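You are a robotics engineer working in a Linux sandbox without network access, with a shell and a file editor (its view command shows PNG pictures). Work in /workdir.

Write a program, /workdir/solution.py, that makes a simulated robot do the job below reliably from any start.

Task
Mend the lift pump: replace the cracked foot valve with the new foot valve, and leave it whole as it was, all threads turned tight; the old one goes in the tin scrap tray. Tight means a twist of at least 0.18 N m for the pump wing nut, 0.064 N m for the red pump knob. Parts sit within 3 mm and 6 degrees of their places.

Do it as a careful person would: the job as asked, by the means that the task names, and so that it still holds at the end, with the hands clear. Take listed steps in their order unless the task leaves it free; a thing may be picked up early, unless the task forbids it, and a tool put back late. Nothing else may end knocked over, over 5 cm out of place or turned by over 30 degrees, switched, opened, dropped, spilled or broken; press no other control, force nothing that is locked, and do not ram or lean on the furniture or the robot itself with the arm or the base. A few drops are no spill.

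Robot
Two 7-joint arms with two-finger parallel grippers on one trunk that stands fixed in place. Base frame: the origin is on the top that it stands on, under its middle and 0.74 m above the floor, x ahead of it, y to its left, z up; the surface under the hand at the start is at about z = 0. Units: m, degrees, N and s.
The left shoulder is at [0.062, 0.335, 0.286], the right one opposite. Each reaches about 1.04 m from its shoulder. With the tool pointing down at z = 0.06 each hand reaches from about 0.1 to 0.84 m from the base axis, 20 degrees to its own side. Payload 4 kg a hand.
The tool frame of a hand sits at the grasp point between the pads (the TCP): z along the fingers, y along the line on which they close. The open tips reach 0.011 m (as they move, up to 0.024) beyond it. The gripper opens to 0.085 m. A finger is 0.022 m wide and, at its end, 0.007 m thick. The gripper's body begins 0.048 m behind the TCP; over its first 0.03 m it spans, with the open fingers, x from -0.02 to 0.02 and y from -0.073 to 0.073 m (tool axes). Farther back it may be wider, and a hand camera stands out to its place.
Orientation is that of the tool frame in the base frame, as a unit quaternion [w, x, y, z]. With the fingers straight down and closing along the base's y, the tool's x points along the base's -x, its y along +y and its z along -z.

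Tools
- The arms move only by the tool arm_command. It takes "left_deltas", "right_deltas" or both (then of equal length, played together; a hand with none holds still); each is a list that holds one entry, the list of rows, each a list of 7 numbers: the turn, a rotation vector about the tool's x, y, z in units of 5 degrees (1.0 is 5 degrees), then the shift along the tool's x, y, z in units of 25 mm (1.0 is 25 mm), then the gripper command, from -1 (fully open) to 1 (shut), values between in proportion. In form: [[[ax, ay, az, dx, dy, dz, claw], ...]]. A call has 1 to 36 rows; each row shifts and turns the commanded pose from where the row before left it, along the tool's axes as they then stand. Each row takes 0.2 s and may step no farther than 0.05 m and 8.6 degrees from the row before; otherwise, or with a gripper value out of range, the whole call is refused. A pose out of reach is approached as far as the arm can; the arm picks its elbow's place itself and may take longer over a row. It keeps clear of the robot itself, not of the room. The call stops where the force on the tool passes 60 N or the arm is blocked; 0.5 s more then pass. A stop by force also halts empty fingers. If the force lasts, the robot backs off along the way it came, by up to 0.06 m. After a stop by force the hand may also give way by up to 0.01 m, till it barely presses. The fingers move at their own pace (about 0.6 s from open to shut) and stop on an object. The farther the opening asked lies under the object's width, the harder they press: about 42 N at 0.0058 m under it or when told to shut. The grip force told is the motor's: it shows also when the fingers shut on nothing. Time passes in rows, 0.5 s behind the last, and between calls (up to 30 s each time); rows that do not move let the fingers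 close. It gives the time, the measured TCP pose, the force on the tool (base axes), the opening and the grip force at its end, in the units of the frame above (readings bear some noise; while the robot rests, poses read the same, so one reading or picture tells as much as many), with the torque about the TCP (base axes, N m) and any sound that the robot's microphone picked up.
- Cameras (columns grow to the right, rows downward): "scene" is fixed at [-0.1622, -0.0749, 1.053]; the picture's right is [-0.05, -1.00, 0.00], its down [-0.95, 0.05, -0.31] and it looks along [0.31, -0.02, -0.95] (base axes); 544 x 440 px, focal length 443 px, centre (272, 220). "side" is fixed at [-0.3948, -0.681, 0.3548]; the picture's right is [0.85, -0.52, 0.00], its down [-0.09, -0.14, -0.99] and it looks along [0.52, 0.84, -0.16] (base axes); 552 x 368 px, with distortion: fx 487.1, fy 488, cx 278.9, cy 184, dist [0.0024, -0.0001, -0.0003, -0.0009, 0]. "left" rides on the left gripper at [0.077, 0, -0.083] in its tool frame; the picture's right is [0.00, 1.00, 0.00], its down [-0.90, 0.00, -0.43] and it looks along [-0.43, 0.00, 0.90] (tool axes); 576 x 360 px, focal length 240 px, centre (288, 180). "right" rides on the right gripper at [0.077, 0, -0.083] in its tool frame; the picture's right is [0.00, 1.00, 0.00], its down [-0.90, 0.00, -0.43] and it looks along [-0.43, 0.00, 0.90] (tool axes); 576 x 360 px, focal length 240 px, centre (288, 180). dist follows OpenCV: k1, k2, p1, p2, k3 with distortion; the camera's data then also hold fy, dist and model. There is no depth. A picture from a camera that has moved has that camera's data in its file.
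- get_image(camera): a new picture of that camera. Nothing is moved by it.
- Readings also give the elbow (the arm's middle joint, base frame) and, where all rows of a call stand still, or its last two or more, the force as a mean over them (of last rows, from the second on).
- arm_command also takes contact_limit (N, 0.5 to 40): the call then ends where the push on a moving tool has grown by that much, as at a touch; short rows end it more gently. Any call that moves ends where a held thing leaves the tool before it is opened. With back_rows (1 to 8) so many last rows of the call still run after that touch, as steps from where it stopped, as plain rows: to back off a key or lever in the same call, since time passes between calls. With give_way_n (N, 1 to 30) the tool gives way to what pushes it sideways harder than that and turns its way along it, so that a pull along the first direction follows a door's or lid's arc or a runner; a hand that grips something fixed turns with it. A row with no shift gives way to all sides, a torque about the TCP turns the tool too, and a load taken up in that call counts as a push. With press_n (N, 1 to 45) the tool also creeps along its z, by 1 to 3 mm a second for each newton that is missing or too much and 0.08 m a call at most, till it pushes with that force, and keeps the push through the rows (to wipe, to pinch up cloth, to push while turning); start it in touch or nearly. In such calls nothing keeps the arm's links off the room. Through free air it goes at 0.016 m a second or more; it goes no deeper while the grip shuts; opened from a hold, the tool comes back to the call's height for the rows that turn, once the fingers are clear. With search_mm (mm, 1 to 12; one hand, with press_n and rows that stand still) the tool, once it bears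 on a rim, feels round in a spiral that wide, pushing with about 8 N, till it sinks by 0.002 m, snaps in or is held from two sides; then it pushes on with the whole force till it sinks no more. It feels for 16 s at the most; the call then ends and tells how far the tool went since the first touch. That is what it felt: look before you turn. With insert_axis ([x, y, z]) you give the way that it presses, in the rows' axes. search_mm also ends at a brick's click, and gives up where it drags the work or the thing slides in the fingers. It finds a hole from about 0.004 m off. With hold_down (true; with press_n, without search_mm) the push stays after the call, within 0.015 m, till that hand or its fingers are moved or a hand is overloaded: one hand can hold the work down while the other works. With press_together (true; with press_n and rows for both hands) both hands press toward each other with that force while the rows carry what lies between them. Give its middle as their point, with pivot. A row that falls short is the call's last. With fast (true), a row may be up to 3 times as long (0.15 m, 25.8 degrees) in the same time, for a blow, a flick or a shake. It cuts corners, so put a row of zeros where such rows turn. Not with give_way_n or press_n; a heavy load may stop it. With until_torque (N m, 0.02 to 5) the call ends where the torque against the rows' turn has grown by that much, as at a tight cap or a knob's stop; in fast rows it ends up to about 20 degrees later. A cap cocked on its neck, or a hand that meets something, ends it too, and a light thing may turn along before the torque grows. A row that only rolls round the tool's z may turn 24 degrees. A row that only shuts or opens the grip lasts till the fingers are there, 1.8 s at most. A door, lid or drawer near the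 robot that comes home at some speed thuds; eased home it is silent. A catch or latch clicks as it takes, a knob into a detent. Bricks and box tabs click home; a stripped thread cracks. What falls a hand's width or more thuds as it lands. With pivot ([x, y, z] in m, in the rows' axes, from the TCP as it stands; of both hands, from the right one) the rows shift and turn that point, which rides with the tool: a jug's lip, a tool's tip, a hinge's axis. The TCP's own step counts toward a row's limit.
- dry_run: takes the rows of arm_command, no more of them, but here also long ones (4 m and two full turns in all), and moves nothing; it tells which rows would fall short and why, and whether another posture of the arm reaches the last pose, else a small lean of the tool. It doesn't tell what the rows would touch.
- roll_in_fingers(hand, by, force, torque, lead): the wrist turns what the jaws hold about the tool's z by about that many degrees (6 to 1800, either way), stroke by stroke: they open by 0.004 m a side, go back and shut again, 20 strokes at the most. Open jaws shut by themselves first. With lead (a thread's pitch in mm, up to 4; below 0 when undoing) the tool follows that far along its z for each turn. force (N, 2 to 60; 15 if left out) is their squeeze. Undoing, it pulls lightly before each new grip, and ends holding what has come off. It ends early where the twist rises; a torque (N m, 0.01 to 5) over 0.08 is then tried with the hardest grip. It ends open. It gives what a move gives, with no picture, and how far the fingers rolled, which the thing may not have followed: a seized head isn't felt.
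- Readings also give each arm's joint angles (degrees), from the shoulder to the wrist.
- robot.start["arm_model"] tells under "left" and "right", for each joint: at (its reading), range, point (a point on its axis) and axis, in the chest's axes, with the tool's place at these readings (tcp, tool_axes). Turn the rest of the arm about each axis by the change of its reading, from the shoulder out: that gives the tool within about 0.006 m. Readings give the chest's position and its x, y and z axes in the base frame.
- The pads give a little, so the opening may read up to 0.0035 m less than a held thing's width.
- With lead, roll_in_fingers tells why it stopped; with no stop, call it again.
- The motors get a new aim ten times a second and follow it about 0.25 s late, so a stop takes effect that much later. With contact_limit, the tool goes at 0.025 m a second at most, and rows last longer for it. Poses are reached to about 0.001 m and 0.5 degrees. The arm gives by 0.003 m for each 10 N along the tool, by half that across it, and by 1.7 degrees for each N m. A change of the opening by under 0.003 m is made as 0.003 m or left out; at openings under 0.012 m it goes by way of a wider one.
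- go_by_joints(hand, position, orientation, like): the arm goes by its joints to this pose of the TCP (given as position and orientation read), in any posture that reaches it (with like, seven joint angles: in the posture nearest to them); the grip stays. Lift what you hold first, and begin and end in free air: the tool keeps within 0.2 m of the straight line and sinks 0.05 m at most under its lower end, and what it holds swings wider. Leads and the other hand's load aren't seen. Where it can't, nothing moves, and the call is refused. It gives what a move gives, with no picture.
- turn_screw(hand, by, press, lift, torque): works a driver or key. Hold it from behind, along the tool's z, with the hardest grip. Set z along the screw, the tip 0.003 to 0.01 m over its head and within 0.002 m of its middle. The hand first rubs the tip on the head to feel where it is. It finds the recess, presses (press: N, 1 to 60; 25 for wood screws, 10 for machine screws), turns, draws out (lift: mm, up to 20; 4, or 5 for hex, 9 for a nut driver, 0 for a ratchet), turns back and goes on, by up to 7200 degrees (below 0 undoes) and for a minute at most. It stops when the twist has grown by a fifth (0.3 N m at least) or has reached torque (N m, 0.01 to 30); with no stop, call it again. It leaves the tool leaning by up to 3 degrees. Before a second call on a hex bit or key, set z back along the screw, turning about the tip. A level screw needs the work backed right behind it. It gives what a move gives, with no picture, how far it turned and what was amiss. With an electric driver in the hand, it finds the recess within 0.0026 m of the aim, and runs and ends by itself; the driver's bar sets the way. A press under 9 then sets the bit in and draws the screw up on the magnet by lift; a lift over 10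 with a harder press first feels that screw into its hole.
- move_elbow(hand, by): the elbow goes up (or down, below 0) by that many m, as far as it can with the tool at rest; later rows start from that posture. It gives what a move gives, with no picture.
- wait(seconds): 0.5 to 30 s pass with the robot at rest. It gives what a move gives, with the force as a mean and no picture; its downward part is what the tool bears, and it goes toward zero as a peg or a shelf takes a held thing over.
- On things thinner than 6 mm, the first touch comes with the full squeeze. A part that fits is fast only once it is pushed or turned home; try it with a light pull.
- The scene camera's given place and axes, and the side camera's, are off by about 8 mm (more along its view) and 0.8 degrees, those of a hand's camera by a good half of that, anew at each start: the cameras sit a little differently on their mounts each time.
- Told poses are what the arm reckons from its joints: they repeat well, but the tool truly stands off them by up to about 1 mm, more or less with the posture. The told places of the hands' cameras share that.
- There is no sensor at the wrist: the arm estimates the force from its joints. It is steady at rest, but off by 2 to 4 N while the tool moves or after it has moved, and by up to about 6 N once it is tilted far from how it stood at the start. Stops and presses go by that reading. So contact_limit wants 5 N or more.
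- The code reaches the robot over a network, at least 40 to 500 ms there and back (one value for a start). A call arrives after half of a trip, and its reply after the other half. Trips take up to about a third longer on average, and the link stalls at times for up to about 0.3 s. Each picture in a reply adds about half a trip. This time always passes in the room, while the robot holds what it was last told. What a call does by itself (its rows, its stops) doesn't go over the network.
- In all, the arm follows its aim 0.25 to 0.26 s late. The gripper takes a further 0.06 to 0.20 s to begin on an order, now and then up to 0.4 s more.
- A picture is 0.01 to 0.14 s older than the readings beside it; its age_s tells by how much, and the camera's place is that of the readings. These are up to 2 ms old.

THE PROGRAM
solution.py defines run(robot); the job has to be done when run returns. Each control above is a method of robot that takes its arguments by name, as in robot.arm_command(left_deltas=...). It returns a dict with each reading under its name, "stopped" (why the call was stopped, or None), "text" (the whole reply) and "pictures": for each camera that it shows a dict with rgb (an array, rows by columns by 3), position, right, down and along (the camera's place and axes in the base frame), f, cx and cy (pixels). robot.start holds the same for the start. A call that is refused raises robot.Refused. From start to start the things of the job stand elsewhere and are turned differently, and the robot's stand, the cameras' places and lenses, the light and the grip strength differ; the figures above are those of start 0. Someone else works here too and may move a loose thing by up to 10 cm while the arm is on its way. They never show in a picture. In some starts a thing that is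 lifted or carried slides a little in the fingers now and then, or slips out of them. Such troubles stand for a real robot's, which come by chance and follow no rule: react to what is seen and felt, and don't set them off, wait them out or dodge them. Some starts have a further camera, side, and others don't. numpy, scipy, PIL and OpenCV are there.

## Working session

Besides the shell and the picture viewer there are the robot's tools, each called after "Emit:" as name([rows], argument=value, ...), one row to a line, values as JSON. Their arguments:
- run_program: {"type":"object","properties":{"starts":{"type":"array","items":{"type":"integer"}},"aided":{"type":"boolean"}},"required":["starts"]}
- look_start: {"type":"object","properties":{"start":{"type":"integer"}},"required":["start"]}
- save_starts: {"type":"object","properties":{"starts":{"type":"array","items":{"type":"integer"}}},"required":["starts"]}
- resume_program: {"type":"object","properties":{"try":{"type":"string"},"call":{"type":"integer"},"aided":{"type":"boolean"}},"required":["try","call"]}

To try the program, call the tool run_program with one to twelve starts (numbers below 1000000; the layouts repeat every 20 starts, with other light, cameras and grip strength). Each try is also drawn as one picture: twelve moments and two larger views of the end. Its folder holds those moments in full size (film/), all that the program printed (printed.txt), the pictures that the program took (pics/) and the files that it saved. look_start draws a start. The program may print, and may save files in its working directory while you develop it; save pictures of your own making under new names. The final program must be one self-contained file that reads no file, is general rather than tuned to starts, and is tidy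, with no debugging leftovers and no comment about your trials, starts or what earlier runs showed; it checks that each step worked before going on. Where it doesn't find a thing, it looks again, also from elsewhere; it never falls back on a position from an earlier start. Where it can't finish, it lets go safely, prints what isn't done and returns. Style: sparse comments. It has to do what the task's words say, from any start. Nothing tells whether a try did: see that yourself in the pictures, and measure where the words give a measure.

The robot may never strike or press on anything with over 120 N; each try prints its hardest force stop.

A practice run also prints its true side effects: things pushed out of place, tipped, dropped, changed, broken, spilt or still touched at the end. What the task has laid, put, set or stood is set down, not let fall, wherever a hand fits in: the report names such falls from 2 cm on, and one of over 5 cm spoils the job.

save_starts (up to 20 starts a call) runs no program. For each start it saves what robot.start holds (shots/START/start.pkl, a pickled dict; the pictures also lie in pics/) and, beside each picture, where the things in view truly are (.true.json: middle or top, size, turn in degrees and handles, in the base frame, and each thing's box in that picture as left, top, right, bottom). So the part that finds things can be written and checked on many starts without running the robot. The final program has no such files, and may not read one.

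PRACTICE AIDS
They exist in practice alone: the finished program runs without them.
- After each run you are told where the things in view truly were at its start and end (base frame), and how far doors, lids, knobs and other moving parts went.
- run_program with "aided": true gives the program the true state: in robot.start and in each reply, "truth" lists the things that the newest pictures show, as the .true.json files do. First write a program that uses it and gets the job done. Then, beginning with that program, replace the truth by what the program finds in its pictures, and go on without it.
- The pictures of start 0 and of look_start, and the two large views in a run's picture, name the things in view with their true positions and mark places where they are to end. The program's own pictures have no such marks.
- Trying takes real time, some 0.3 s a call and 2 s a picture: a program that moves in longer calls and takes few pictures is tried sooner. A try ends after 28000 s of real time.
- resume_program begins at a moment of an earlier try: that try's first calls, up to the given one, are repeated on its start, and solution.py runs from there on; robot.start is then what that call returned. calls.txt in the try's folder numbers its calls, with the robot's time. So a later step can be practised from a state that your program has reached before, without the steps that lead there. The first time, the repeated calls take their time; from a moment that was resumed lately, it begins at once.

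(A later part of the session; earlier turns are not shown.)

View /workdir/v/valve.png

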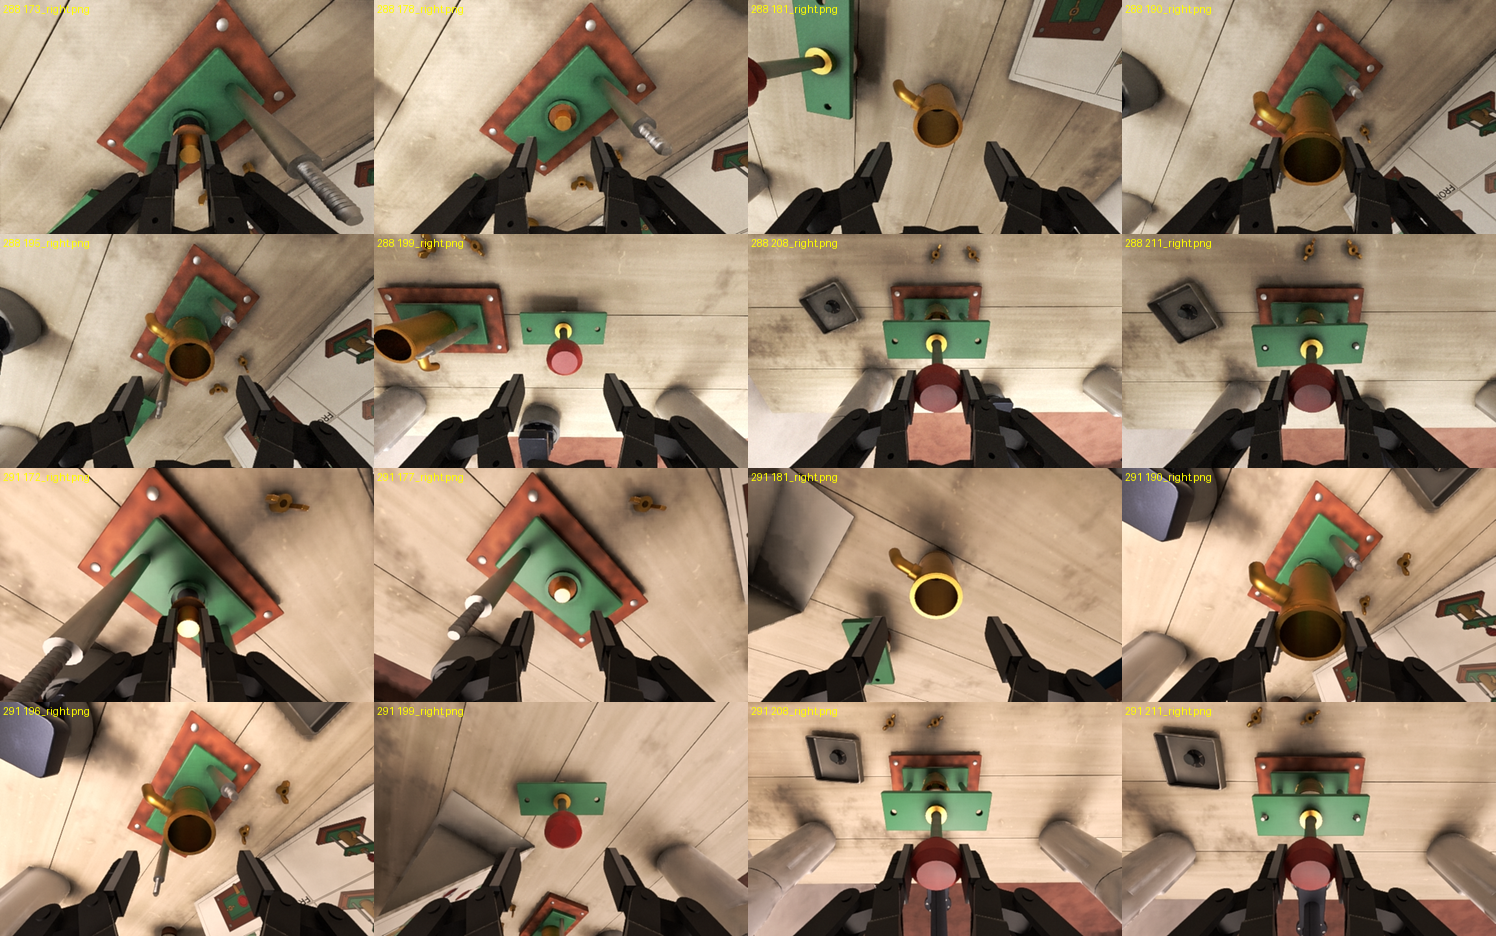

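View /workdir/v/end.png

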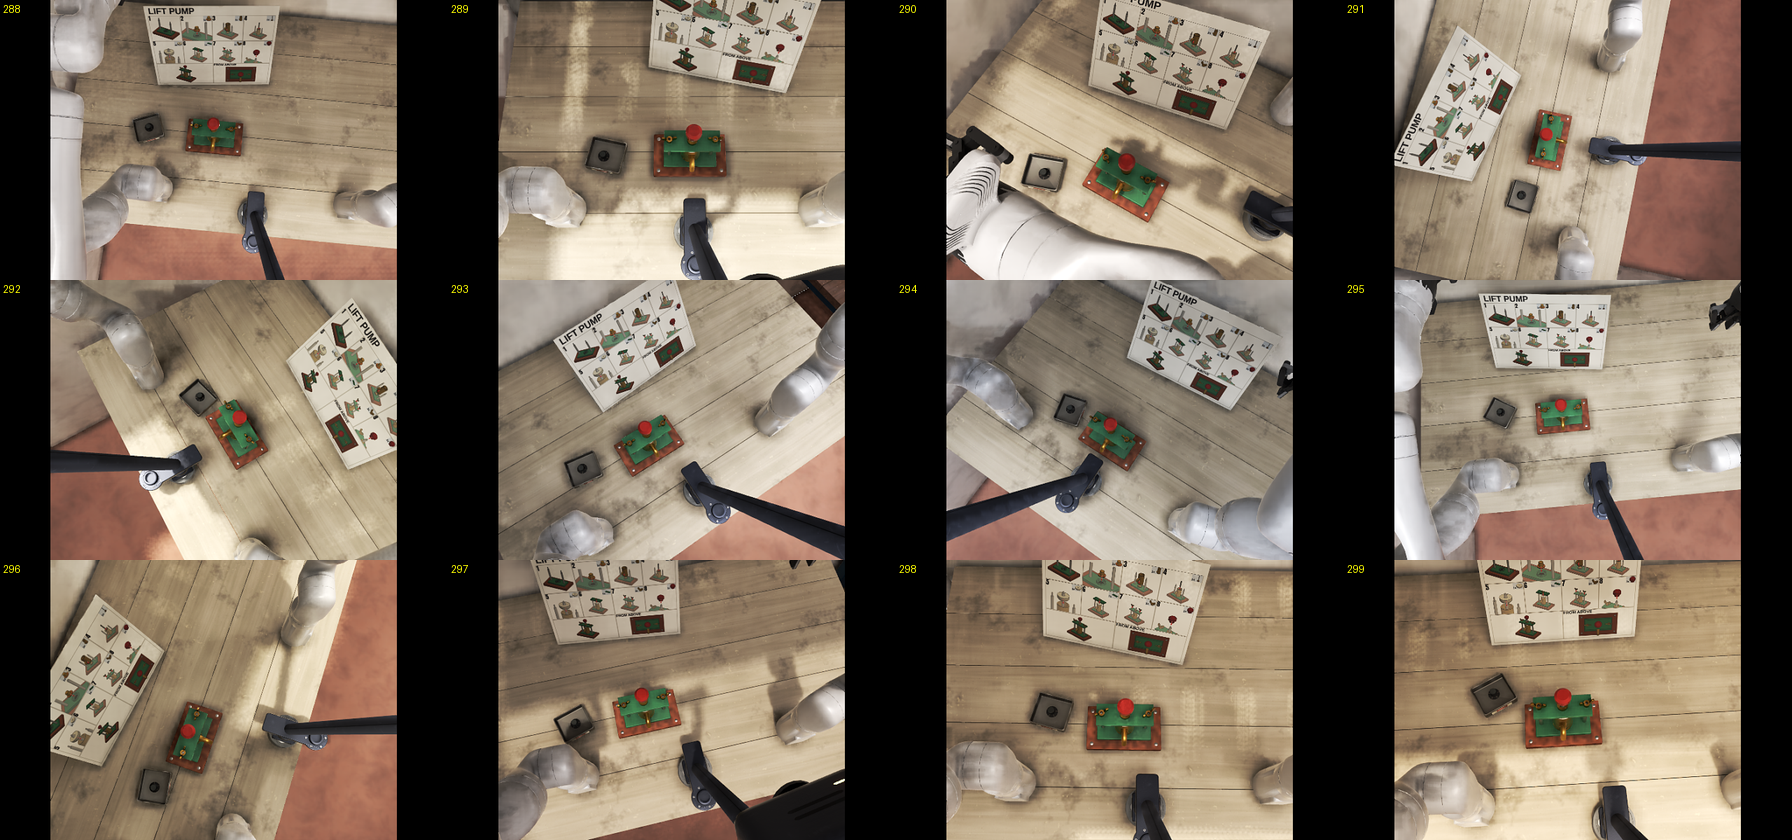

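Emit:
run_program(starts=[276,300,301,302,303,304,305,306,307,308,309,310], aided=false)

```text
start 276: the program ran to its end; ended at 551 s after 297 calls; force stops 0; side effects: none; picture: runs/066_start276/film.png
truly, at the start (base frame, m): new foot valve middle [0.156, -0.254, 0.011], turned 106.0 degrees; pump barrel middle [0.24, 0.105, 0.075], turned -90.0 degrees; pump plunger middle [0.26, 0.105, 0.119], turned -90.0 degrees; pump cover middle [0.26, 0.105, 0.142], turned -90.0 degrees; pump wing nut middle [0.26, 0.161, 0.153], turned -90.0 degrees; pump wing nut middle [0.26, 0.049, 0.153], turned -90.0 degrees; red pump knob middle [0.26, 0.105, 0.195], turned -90.0 degrees; tin scrap tray top [0.325, 0.286, 0.004], turned -80.0 degrees; tin scrap tray middle [0.325, 0.286, 0.012], turned -80.0 degrees; leaflet middle [0.574, 0.063, 0.133], turned -97.0 degrees
truly, at the end (base frame, m): new foot valve middle [0.261, 0.104, 0.041], turned -130.0 degrees; pump barrel middle [0.24, 0.106, 0.075], turned -92.0 degrees; pump plunger middle [0.26, 0.105, 0.119], turned -90.0 degrees; pump cover middle [0.259, 0.105, 0.142], turned -90.0 degrees; pump wing nut middle [0.26, 0.161, 0.153], turned -93.0 degrees; pump wing nut middle [0.26, 0.049, 0.153], turned -69.0 degrees; red pump knob middle [0.26, 0.105, 0.195], turned -90.0 degrees; cracked foot valve middle [0.327, 0.288, 0.015], turned -105.0 degrees; tin scrap tray top [0.325, 0.286, 0.004], turned -80.0 degrees
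The pump is mended.

start 300: the program ran to its end; ended at 482 s after 280 calls; force stops 0; side effects: none; picture: runs/066_start300/film.png
truly, at the start (base frame, m): new foot valve middle [0.031, -0.11, 0.011], turned -149.0 degrees; pump barrel middle [0.19, -0.045, 0.075], turned -90.0 degrees; pump plunger middle [0.21, -0.045, 0.119], turned -90.0 degrees; white rod guide middle [0.21, -0.045, 0.123], turned -90.0 degrees; pump cover middle [0.21, -0.045, 0.142], turned -90.0 degrees; pump wing nut middle [0.21, 0.011, 0.153], turned -90.0 degrees; pump wing nut middle [0.21, -0.101, 0.153], turned -90.0 degrees; red pump knob middle [0.21, -0.045, 0.195], turned -90.0 degrees; tin scrap tray top [0.3, 0.136, 0.004], turned -111.0 degrees; leaflet middle [0.575, 0.014, 0.133], turned -99.0 degrees
truly, at the end (base frame, m): new foot valve middle [0.209, -0.045, 0.041], turned -119.0 degrees; pump barrel middle [0.19, -0.044, 0.075], turned -90.0 degrees; pump plunger middle [0.21, -0.044, 0.119], turned -90.0 degrees; white rod guide middle [0.21, -0.045, 0.123], turned -90.0 degrees; pump cover middle [0.21, -0.045, 0.142], turned -90.0 degrees; pump wing nut middle [0.21, 0.011, 0.153], turned -78.0 degrees; pump wing nut middle [0.21, -0.101, 0.153], turned -82.0 degrees; red pump knob middle [0.21, -0.044, 0.195], turned -90.0 degrees; cracked foot valve middle [0.306, 0.141, 0.015], turned -45.0 degrees; tin scrap tray top [0.3, 0.136, 0.004], turned -111.0 degrees; tin scrap tray middle [0.3, 0.136, 0.012], turned -111.0 degrees
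The pump is mended.

start 301: the program ran to its end; ended at 463 s after 276 calls; force stops 0; side effects: none; picture: runs/066_start301/film.png
truly, at the start (base frame, m): new foot valve middle [0.295, -0.184, 0.011], turned 110.0 degrees; pump barrel middle [0.19, 0.055, 0.075], turned -90.0 degrees; pump plunger middle [0.21, 0.055, 0.119], turned -90.0 degrees; white rod guide middle [0.21, 0.055, 0.123], turned -90.0 degrees; pump cover middle [0.21, 0.055, 0.142], turned -90.0 degrees; pump wing nut middle [0.21, 0.111, 0.153], turned -90.0 degrees; pump wing nut middle [0.21, -0.001, 0.153], turned -90.0 degrees; red pump knob middle [0.21, 0.055, 0.195], turned -90.0 degrees; tin scrap tray top [0.182, 0.245, 0.004], turned -101.0 degrees; leaflet middle [0.532, 0.06, 0.133], turned -105.0 degrees; tin scrap tray middle [0.182, 0.245, 0.012], turned -101.0 degrees
truly, at the end (base frame, m): new foot valve middle [0.211, 0.056, 0.041], turned 157.0 degrees; pump barrel middle [0.19, 0.054, 0.075], turned -91.0 degrees; pump plunger middle [0.21, 0.055, 0.119], turned -90.0 degrees; white rod guide middle [0.21, 0.055, 0.123], turned -90.0 degrees; pump cover middle [0.21, 0.055, 0.142], turned -90.0 degrees; pump wing nut middle [0.21, 0.111, 0.153], turned -85.0 degrees; pump wing nut middle [0.21, -0.001, 0.153], turned -60.0 degrees; red pump knob middle [0.21, 0.055, 0.195], turned -90.0 degrees; cracked foot valve middle [0.188, 0.251, 0.015], turned 150.0 degrees; tin scrap tray top [0.182, 0.245, 0.004], turned -101.0 degrees
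The pump is mended.

start 302: the program ran to its end; ended at 611 s after 352 calls; force stops 0; side effects: none; picture: runs/066_start302/film.png
truly, at the start (base frame, m): new foot valve middle [0.287, -0.381, 0.011], turned 31.0 degrees; pump barrel middle [0.19, 0.005, 0.075], turned -90.0 degrees; pump plunger middle [0.21, 0.005, 0.119], turned -90.0 degrees; pump cover middle [0.21, 0.005, 0.142], turned -90.0 degrees; pump wing nut middle [0.21, 0.061, 0.153], turned -90.0 degrees; pump wing nut middle [0.21, -0.051, 0.153], turned -90.0 degrees; red pump knob middle [0.21, 0.005, 0.195], turned -90.0 degrees; tin scrap tray top [0.115, 0.208, 0.004], turned -97.0 degrees; leaflet middle [0.529, -0.124, 0.133], turned -94.0 degrees; tin scrap tray middle [0.115, 0.208, 0.012], turned -97.0 degrees
truly, at the end (base frame, m): new foot valve middle [0.211, 0.004, 0.041], turned 120.0 degrees; pump barrel middle [0.191, 0.005, 0.075], turned -92.0 degrees; pump plunger middle [0.211, 0.005, 0.119], turned -90.0 degrees; white rod guide middle [0.21, 0.005, 0.123], turned -90.0 degrees; pump cover middle [0.21, 0.005, 0.142], turned -90.0 degrees; pump wing nut middle [0.21, 0.061, 0.153], turned -86.0 degrees; pump wing nut middle [0.21, -0.051, 0.153], turned -67.0 degrees; red pump knob middle [0.211, 0.005, 0.195], turned -90.0 degrees; cracked foot valve middle [0.125, 0.205, 0.015], turned 120.0 degrees; tin scrap tray top [0.115, 0.208, 0.004], turned -97.0 degrees; leaflet middle [0.529, -0.124, 0.133], turned -94.0 degrees
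Trying again: the barrel slipped out
Trying again: the fingers missed the barrel
The pump is mended.

start 303: the program ran to its end; ended at 485 s after 294 calls; force stops 0; side effects: none; picture: runs/066_start303/film.png
truly, at the start (base frame, m): new foot valve middle [0.241, 0.221, 0.011], turned 2.0 degrees; pump barrel middle [0.455, 0.11, 0.075], turned -180.0 degrees; pump plunger middle [0.455, 0.09, 0.119], turned 180.0 degrees; pump cover middle [0.455, 0.09, 0.142], turned -180.0 degrees; pump wing nut middle [0.511, 0.09, 0.153], turned -180.0 degrees; pump wing nut middle [0.399, 0.09, 0.153], turned -180.0 degrees; red pump knob middle [0.455, 0.09, 0.195], turned 180.0 degrees; tin scrap tray top [0.675, 0.172, 0.004], turned -170.0 degrees; leaflet middle [0.524, -0.305, 0.133], turned -174.0 degrees
truly, at the end (base frame, m): new foot valve middle [0.454, 0.091, 0.041], turned -65.0 degrees; pump barrel middle [0.455, 0.109, 0.075], turned 178.0 degrees; pump plunger middle [0.455, 0.09, 0.119], turned -180.0 degrees; pump cover middle [0.456, 0.09, 0.142], turned -180.0 degrees; pump wing nut middle [0.511, 0.09, 0.153], turned -175.0 degrees; pump wing nut middle [0.399, 0.09, 0.153], turned 168.0 degrees; red pump knob middle [0.455, 0.09, 0.195], turned -180.0 degrees; cracked foot valve middle [0.674, 0.172, 0.015], turned 180.0 degrees; tin scrap tray top [0.675, 0.172, 0.004], turned -170.0 degrees
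The pump is mended.

start 304: the program ran to its end; ended at 490 s after 282 calls; force stops 0; side effects: none; picture: runs/066_start304/film.png
truly, at the start (base frame, m): new foot valve middle [0.261, -0.146, 0.011], turned 106.0 degrees; pump barrel middle [0.24, 0.105, 0.075], turned -90.0 degrees; pump plunger middle [0.26, 0.105, 0.119], turned -90.0 degrees; pump cover middle [0.26, 0.105, 0.142], turned -90.0 degrees; pump wing nut middle [0.26, 0.161, 0.153], turned -90.0 degrees; pump wing nut middle [0.26, 0.049, 0.153], turned -90.0 degrees; red pump knob middle [0.26, 0.105, 0.195], turned -90.0 degrees; tin scrap tray top [0.222, 0.343, 0.004], turned -75.0 degrees; leaflet middle [0.602, -0.003, 0.133], turned -75.0 degrees; tin scrap tray middle [0.222, 0.343, 0.012], turned -75.0 degrees
truly, at the end (base frame, m): new foot valve middle [0.26, 0.105, 0.041], turned 161.0 degrees; pump barrel middle [0.241, 0.105, 0.075], turned -92.0 degrees; pump plunger middle [0.261, 0.105, 0.119], turned -90.0 degrees; pump cover middle [0.26, 0.105, 0.142], turned -90.0 degrees; pump wing nut middle [0.26, 0.161, 0.153], turned -79.0 degrees; pump wing nut middle [0.26, 0.049, 0.153], turned -54.0 degrees; red pump knob middle [0.261, 0.105, 0.195], turned -90.0 degrees; cracked foot valve middle [0.226, 0.348, 0.015], turned -90.0 degrees; tin scrap tray top [0.222, 0.343, 0.004], turned -75.0 degrees
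The pump is mended.

start 305: the program ran to its end; ended at 487 s after 293 calls; force stops 0; side effects: none; picture: runs/066_start305/film.png
truly, at the start (base frame, m): new foot valve middle [0.063, -0.11, 0.011], turned -47.0 degrees; pump barrel middle [0.19, 0.005, 0.075], turned -90.0 degrees; pump plunger middle [0.21, 0.005, 0.119], turned -90.0 degrees; white rod guide middle [0.21, 0.005, 0.123], turned -90.0 degrees; pump cover middle [0.21, 0.005, 0.142], turned -90.0 degrees; pump wing nut middle [0.21, 0.061, 0.153], turned -90.0 degrees; pump wing nut middle [0.21, -0.051, 0.153], turned -90.0 degrees; red pump knob middle [0.21, 0.005, 0.195], turned -90.0 degrees; tin scrap tray top [0.16, 0.197, 0.004], turned -58.0 degrees; leaflet middle [0.505, 0.006, 0.133], turned -97.0 degrees; tin scrap tray middle [0.16, 0.197, 0.012], turned -58.0 degrees
truly, at the end (base frame, m): new foot valve middle [0.21, 0.004, 0.041], turned 41.0 degrees; pump barrel middle [0.19, 0.004, 0.075], turned -91.0 degrees; pump plunger middle [0.21, 0.005, 0.119], turned -91.0 degrees; white rod guide middle [0.21, 0.004, 0.123], turned -90.0 degrees; pump cover middle [0.21, 0.004, 0.142], turned -90.0 degrees; pump wing nut middle [0.21, 0.061, 0.153], turned -91.0 degrees; pump wing nut middle [0.21, -0.051, 0.153], turned -52.0 degrees; red pump knob middle [0.21, 0.005, 0.195], turned -91.0 degrees; cracked foot valve middle [0.168, 0.2, 0.015], turned -151.0 degrees; tin scrap tray top [0.16, 0.197, 0.004], turned -58.0 degrees
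The pump is mended.

start 306: the program ran to its end; ended at 489 s after 290 calls; force stops 0; side effects: none; picture: runs/066_start306/film.png
truly, at the start (base frame, m): new foot valve middle [0.073, -0.187, 0.011], turned 27.0 degrees; pump barrel middle [0.19, 0.055, 0.075], turned -90.0 degrees; pump plunger middle [0.21, 0.055, 0.119], turned -90.0 degrees; pump cover middle [0.21, 0.055, 0.142], turned -90.0 degrees; pump wing nut middle [0.21, 0.111, 0.153], turned -90.0 degrees; pump wing nut middle [0.21, -0.001, 0.153], turned -90.0 degrees; red pump knob middle [0.21, 0.055, 0.195], turned -90.0 degrees; tin scrap tray top [0.315, 0.229, 0.004], turned -63.0 degrees; leaflet middle [0.62, -0.004, 0.133], turned -89.0 degrees; tin scrap tray middle [0.315, 0.229, 0.012], turned -63.0 degrees
truly, at the end (base frame, m): new foot valve middle [0.21, 0.054, 0.041], turned -59.0 degrees; pump barrel middle [0.19, 0.055, 0.075], turned -91.0 degrees; pump plunger middle [0.21, 0.055, 0.119], turned -90.0 degrees; white rod guide middle [0.209, 0.055, 0.123], turned -90.0 degrees; pump cover middle [0.209, 0.055, 0.142], turned -90.0 degrees; pump wing nut middle [0.21, 0.111, 0.153], turned -85.0 degrees; pump wing nut middle [0.21, -0.001, 0.153], turned -77.0 degrees; red pump knob middle [0.21, 0.055, 0.195], turned -90.0 degrees; cracked foot valve middle [0.319, 0.232, 0.015], turned -105.0 degrees; tin scrap tray top [0.315, 0.229, 0.004], turned -63.0 degrees
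The pump is mended.

start 307: the program ran to its end; ended at 533 s after 299 calls; force stops 0; side effects: none; picture: runs/066_start307/film.png
truly, at the start (base frame, m): new foot valve middle [0.543, 0.237, 0.011], turned -44.0 degrees; pump barrel middle [0.455, 0.11, 0.075], turned -180.0 degrees; pump plunger middle [0.455, 0.09, 0.119], turned 180.0 degrees; white rod guide middle [0.455, 0.09, 0.123], turned 180.0 degrees; pump cover middle [0.455, 0.09, 0.142], turned -180.0 degrees; pump wing nut middle [0.511, 0.09, 0.153], turned -180.0 degrees; pump wing nut middle [0.399, 0.09, 0.153], turned -180.0 degrees; red pump knob middle [0.455, 0.09, 0.195], turned 180.0 degrees; tin scrap tray top [0.634, 0.019, 0.004], turned 171.0 degrees; leaflet middle [0.47, -0.231, 0.133], turned 178.0 degrees
truly, at the end (base frame, m): new foot valve middle [0.456, 0.09, 0.041], turned 13.0 degrees; pump barrel middle [0.456, 0.109, 0.075], turned 178.0 degrees; pump plunger middle [0.455, 0.089, 0.119], turned -180.0 degrees; white rod guide middle [0.455, 0.09, 0.123], turned -180.0 degrees; pump cover middle [0.455, 0.09, 0.142], turned -180.0 degrees; pump wing nut middle [0.511, 0.09, 0.153], turned -178.0 degrees; pump wing nut middle [0.399, 0.09, 0.153], turned -164.0 degrees; red pump knob middle [0.455, 0.089, 0.195], turned -180.0 degrees; cracked foot valve middle [0.634, 0.017, 0.015], turned 165.0 degrees; tin scrap tray top [0.634, 0.019, 0.004], turned 171.0 degrees
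Trying again: the fingers missed the new valve
The pump is mended.

start 308: the program ran to its end; ended at 569 s after 348 calls; force stops 0; side effects: none; picture: runs/066_start308/film.png
truly, at the start (base frame, m): new foot valve middle [0.23, -0.228, 0.011], turned -1.0 degrees; pump barrel middle [0.24, 0.155, 0.075], turned -90.0 degrees; pump plunger middle [0.26, 0.155, 0.119], turned -90.0 degrees; pump cover middle [0.26, 0.155, 0.142], turned -90.0 degrees; pump wing nut middle [0.26, 0.211, 0.153], turned -90.0 degrees; pump wing nut middle [0.26, 0.099, 0.153], turned -90.0 degrees; red pump knob middle [0.26, 0.155, 0.195], turned -90.0 degrees; tin scrap tray top [0.271, 0.398, 0.004], turned -69.0 degrees; leaflet middle [0.561, 0.188, 0.133], turned -84.0 degrees; tin scrap tray middle [0.271, 0.398, 0.012], turned -69.0 degrees
truly, at the end (base frame, m): new foot valve middle [0.26, 0.155, 0.041], turned 47.0 degrees; pump barrel middle [0.241, 0.155, 0.075], turned -91.0 degrees; pump plunger middle [0.26, 0.156, 0.119], turned -90.0 degrees; pump cover middle [0.261, 0.155, 0.142], turned -90.0 degrees; pump wing nut middle [0.26, 0.211, 0.153], turned -88.0 degrees; pump wing nut middle [0.26, 0.099, 0.153], turned -63.0 degrees; red pump knob middle [0.26, 0.156, 0.195], turned -90.0 degrees; cracked foot valve middle [0.28, 0.397, 0.015], turned -135.0 degrees; tin scrap tray top [0.271, 0.398, 0.004], turned -69.0 degrees
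Trying again: the new valve slipped out
The pump is mended.

start 309: the program ran to its end; ended at 492 s after 293 calls; force stops 0; side effects: none; picture: runs/066_start309/film.png
truly, at the start (base frame, m): new foot valve middle [0.199, -0.187, 0.011], turned 149.0 degrees; pump barrel middle [0.19, 0.005, 0.075], turned -90.0 degrees; pump plunger middle [0.21, 0.005, 0.119], turned -90.0 degrees; white rod guide middle [0.21, 0.005, 0.123], turned -90.0 degrees; pump cover middle [0.21, 0.005, 0.142], turned -90.0 degrees; pump wing nut middle [0.21, 0.061, 0.153], turned -90.0 degrees; pump wing nut middle [0.21, -0.051, 0.153], turned -90.0 degrees; red pump knob middle [0.21, 0.005, 0.195], turned -90.0 degrees; tin scrap tray top [0.209, 0.237, 0.004], turned -102.0 degrees; leaflet middle [0.542, -0.1, 0.133], turned -102.0 degrees
truly, at the end (base frame, m): new foot valve middle [0.211, 0.005, 0.041], turned -123.0 degrees; pump barrel middle [0.191, 0.005, 0.075], turned -91.0 degrees; pump plunger middle [0.211, 0.006, 0.119], turned -90.0 degrees; white rod guide middle [0.21, 0.005, 0.123], turned -90.0 degrees; pump cover middle [0.21, 0.005, 0.142], turned -90.0 degrees; pump wing nut middle [0.21, 0.061, 0.153], turned -62.0 degrees; pump wing nut middle [0.21, -0.051, 0.153], turned -82.0 degrees; red pump knob middle [0.211, 0.006, 0.195], turned -90.0 degrees; cracked foot valve middle [0.211, 0.243, 0.015], turned -135.0 degrees; tin scrap tray top [0.209, 0.237, 0.004], turned -102.0 degrees; leaflet middle [0.542, -0.1, 0.133], turned -102.0 degrees
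The pump is mended.

start 310: the program ran to its end; ended at 509 s after 302 calls; force stops 0; side effects: none; picture: runs/066_start310/film.png
truly, at the start (base frame, m): new foot valve middle [0.328, -0.032, 0.011], turned 100.0 degrees; pump barrel middle [0.355, 0.11, 0.075], turned -180.0 degrees; pump plunger middle [0.355, 0.09, 0.119], turned -180.0 degrees; white rod guide middle [0.355, 0.09, 0.123], turned -180.0 degrees; pump cover middle [0.355, 0.09, 0.142], turned -180.0 degrees; pump wing nut middle [0.411, 0.09, 0.153], turned -180.0 degrees; pump wing nut middle [0.299, 0.09, 0.153], turned -180.0 degrees; red pump knob middle [0.355, 0.09, 0.195], turned -180.0 degrees; tin scrap tray top [0.563, 0.173, 0.004], turned -161.0 degrees; leaflet middle [0.409, -0.248, 0.133], turned -170.0 degrees; tin scrap tray middle [0.563, 0.173, 0.012], turned -161.0 degrees
truly, at the end (base frame, m): new foot valve middle [0.355, 0.09, 0.041], turned 94.0 degrees; pump barrel middle [0.355, 0.109, 0.075], turned 179.0 degrees; pump plunger middle [0.355, 0.091, 0.119], turned -180.0 degrees; white rod guide middle [0.355, 0.09, 0.123], turned -180.0 degrees; pump cover middle [0.355, 0.09, 0.142], turned -180.0 degrees; pump wing nut middle [0.411, 0.09, 0.153], turned -174.0 degrees; pump wing nut middle [0.299, 0.09, 0.153], turned -139.0 degrees; red pump knob middle [0.355, 0.091, 0.195], turned -180.0 degrees; cracked foot valve middle [0.561, 0.17, 0.015], turned 165.0 degrees; tin scrap tray top [0.563, 0.173, 0.004], turned -161.0 degrees; leaflet middle [0.409, -0.248, 0.133], turned -170.0 degrees
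Trying again: the new valve slipped out
The pump is mended.
```

```bash
cd /workdir && cmp solution.py old/final_065.py && echo same && python -m py_compile solution.py && wc -l solution.py && grep -nE "truth|open\(|pickle|imwrite|\.save\(|np\.load|TODO|DEBUG" solution.py; ls; ls -d */ | head -30
```

```text
same
1574 solution.py
__pycache__
base.py
build.py
col.py
dbg.py
dims.pkl
dims.py
dv.py
e1.py
e2.py
e3.py
e4.py
e5.py
ed.py
ev.py
ev2.py
fv.py
geo.py
hook_drop.py
hook_false.py
hook_knob.py
hook_nut.py
hook_phase.py
hook_probe.py
hook_shoot.py
hook_tight.py
hook_topple.py
hook_tray.py
hook_x.py
hook_yaw.py
knob.py
knob2.py
lay.py
lay2.py
lg.sh
lib0.py
mock.py
mock_prev.py
mockdev.py
mont.py
nl.sh
old
pics
post.py
runs
seq.py
sh.py
shotlib.py
shots
solution.py
src
start0
summ.py
t1.py
t10.py
t11.py
t12.py
t13.py
t14.py
t15.py
t16.py
t17.py
t18.py
t19.py
t2.py
t20.py
t21.py
t22.py
t23.py
t24.py
t25.py
t26.py
t27.py
t28.py
t29.py
t3.py
t30.py
t31.py
t32.py
t33.py
t34.py
t35.py
t36.py
t37.py
t38.py
t39.py
t4.py
t40.py
t41.py
t42.py
t43.py
t44.py
t45.py
t46.py
t47.py
t48.py
t49.py
t5.py
t50.py
t51.py
t52.py
t53.py
t54.py
t55.py
t56.py
t57.py
t58.py
t59.py
t6.py
t60.py
t61.py
t62.py
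t63.py
t64.py
t65.py
t66.py
t67.pkl
t67.py
t68.pkl
t68.py
t69.py
t7.py
t70.py
t71.py
t8.py
t9.py
v
vis.py
__pycache__/
old/
pics/
runs/
shots/
src/
start0/
v/
```

```bash
cd /workdir && ls runs | tail -30; d=$(ls -d runs/*066* | head -1); echo $d; ls $d | head -30
```

```text
063_start276
063_start3
063_start5
064_start18
064_start276
064_start3
065_start288
065_start289
065_start290
065_start291
065_start292
065_start293
065_start294
065_start295
065_start296
065_start297
065_start298
065_start299
066_start276
066_start300
066_start301
066_start302
066_start303
066_start304
066_start305
066_start306
066_start307
066_start308
066_start309
066_start310
runs/066_start276
calls.txt
film
film.png
pics
printed.txt
solution.py
```

```bash
cd /workdir && ls runs/066_start300/film; for d in runs/066_*; do cmp -s $d/solution.py solution.py && s=same || s=DIFF; echo "$d $s | $(tail -n 2 $d/printed.txt | tr '\n' '|')"; done; python - <<'E'
from PIL import Image
im=Image.open('runs/066_start300/film.png'); print(im.size)
E
```

```text
00_0s.png
01_17s.png
02_43s.png
03_74s.png
04_102s.png
05_132s.png
06_158s.png
07_198s.png
08_246s.png
09_309s.png
10_400s.png
11_482s.png
runs/066_start276 same | The pump is mended.|
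runs/066_start300 same | The pump is mended.|
runs/066_start301 same | The pump is mended.|
runs/066_start302 same | Trying again: the fingers missed the barrel|The pump is mended.|
runs/066_start303 same | The pump is mended.|
runs/066_start304 same | The pump is mended.|
runs/066_start305 same | The pump is mended.|
runs/066_start306 same | The pump is mended.|
runs/066_start307 same | Trying again: the fingers missed the new valve|The pump is mended.|
runs/066_start308 same | Trying again: the new valve slipped out|The pump is mended.|
runs/066_start309 same | The pump is mended.|
runs/066_start310 same | Trying again: the new valve slipped out|The pump is mended.|
(1280, 1000)
```

View /workdir/runs/066_start302/film.png

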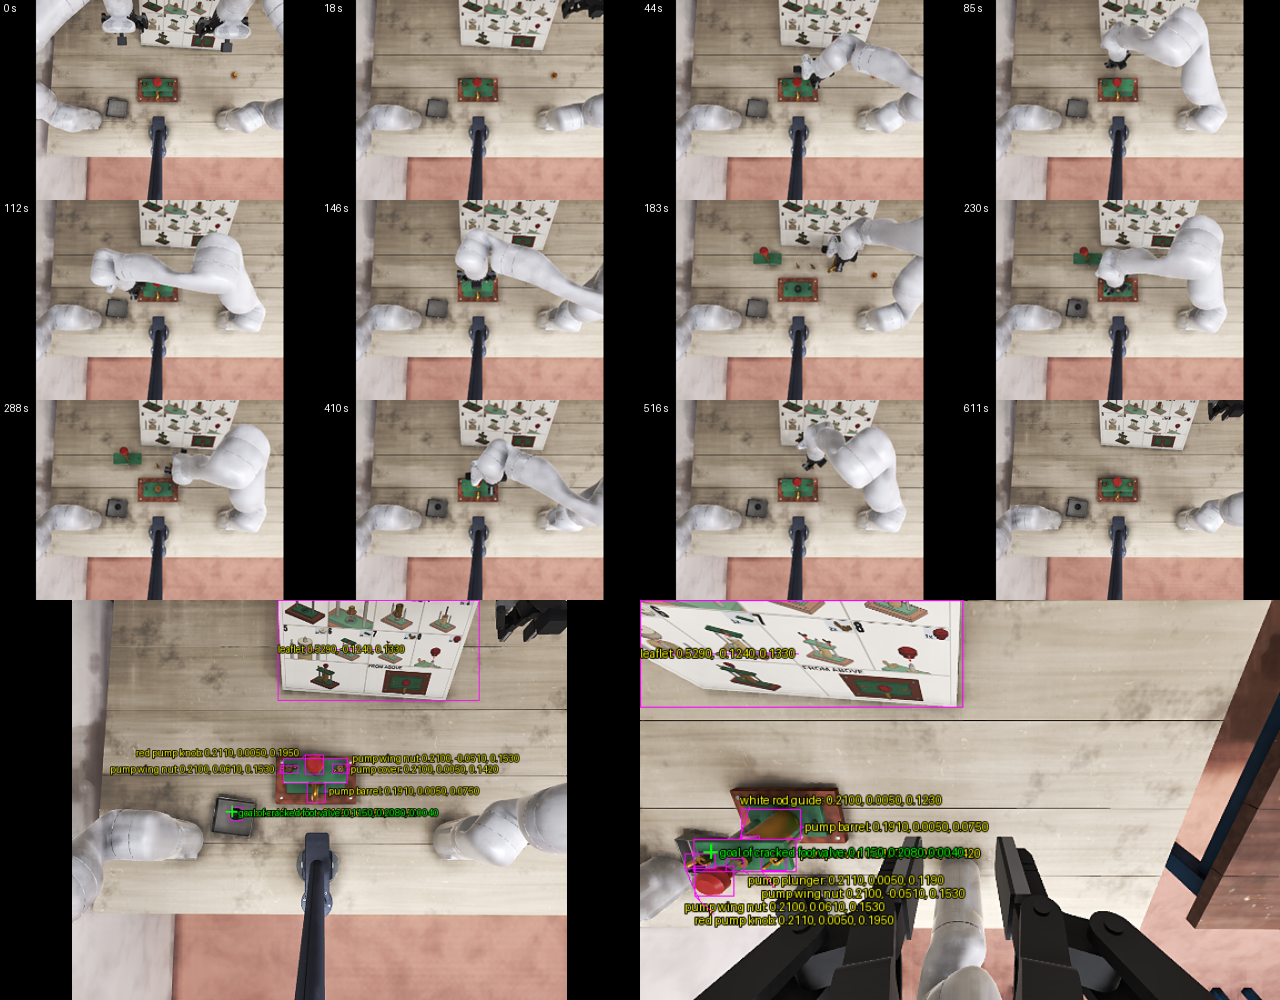

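```bash
cd /workdir && python - <<'E'
from PIL import Image, ImageDraw
import glob
ds=sorted(glob.glob('runs/066_*'))
for part in (0,1):
    W,H=400,250
    m=Image.new('RGB',(W*4,H*3))
    for i,d in enumerate(ds[part*6:part*6+6]):
        fs=sorted(glob.glob(d+'/film/*.png'))
        for j,f in enumerate((fs[0],fs[-1])):
            im=Image.open(f).convert('RGB'); w,h=im.size
            c=im.crop((int(w*.1),int(h*.2),int(w*.9),int(h*.2+w*.8*H/W))).resize((W,H),Image.LANCZOS)
            ImageDraw.Draw(c).text((4,4),d[-3:]+(' start' if j==0 else ' end'),fill=(255,255,0))
            m.paste(c,((i%2*2+j)*W,i//2*H))
    m.save(f'v/end066_{part}.png')
E
```

```text
(no output)
```

View /workdir/v/end066_0.png

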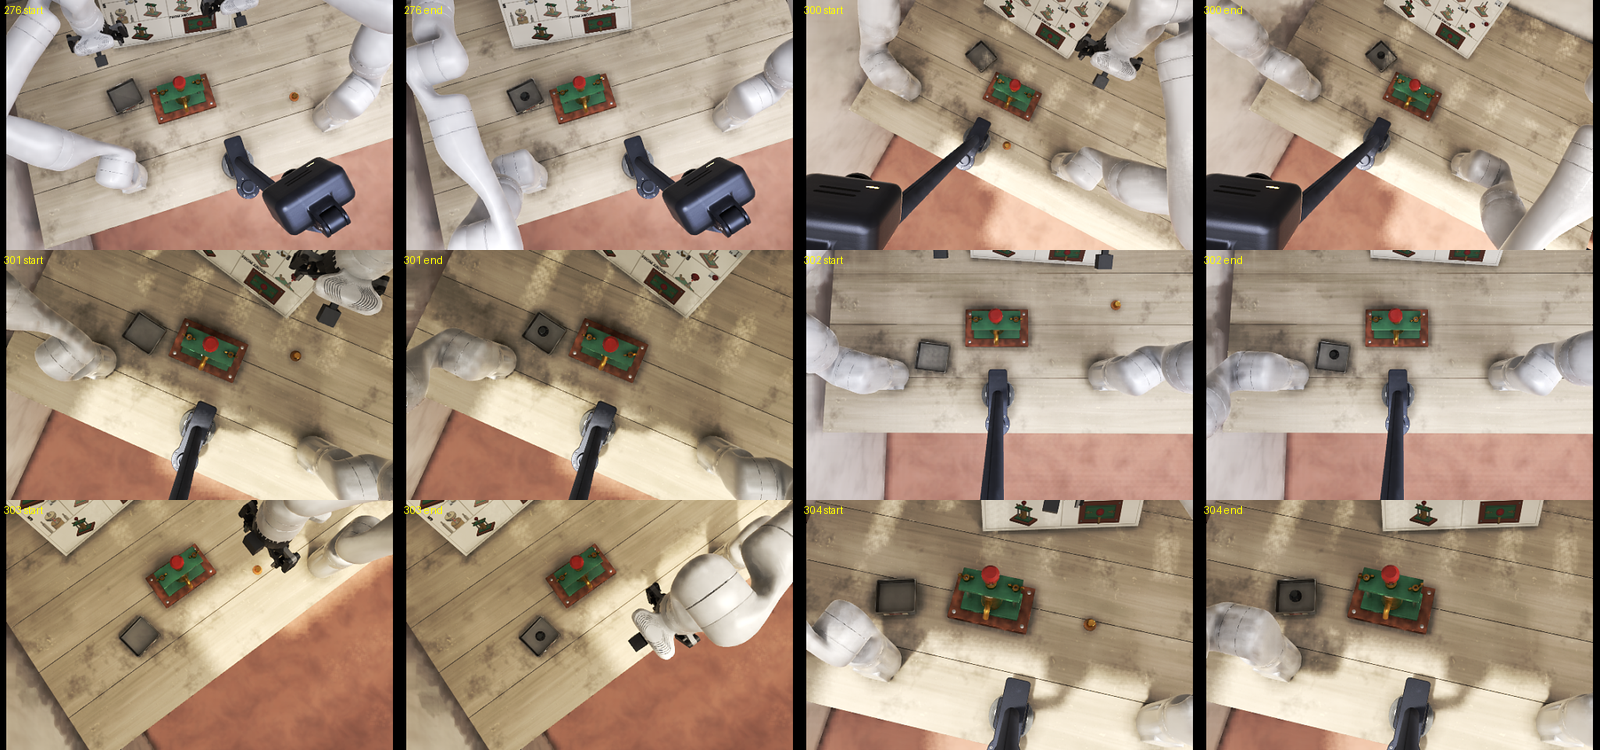

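View /workdir/v/end066_1.png

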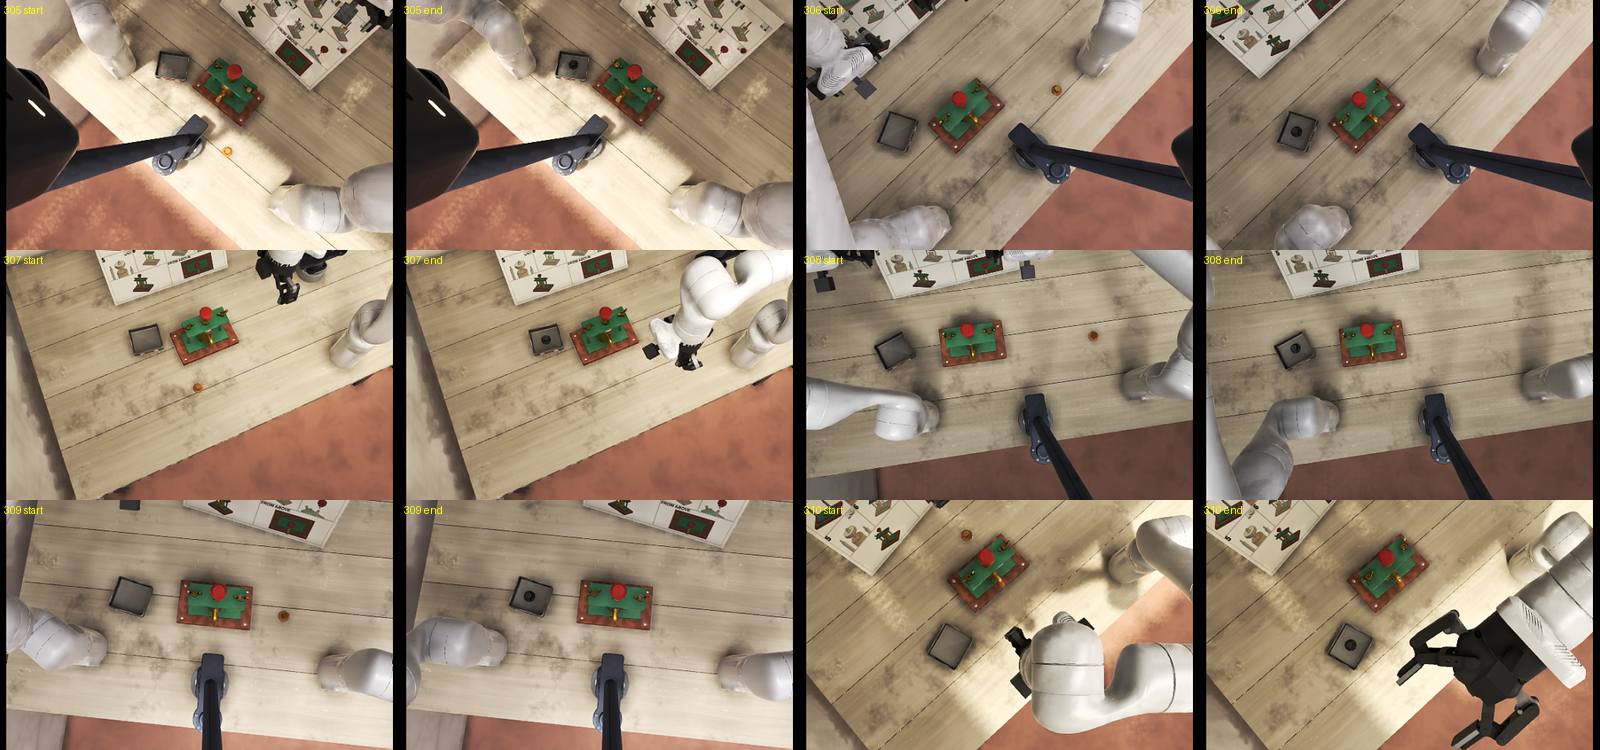

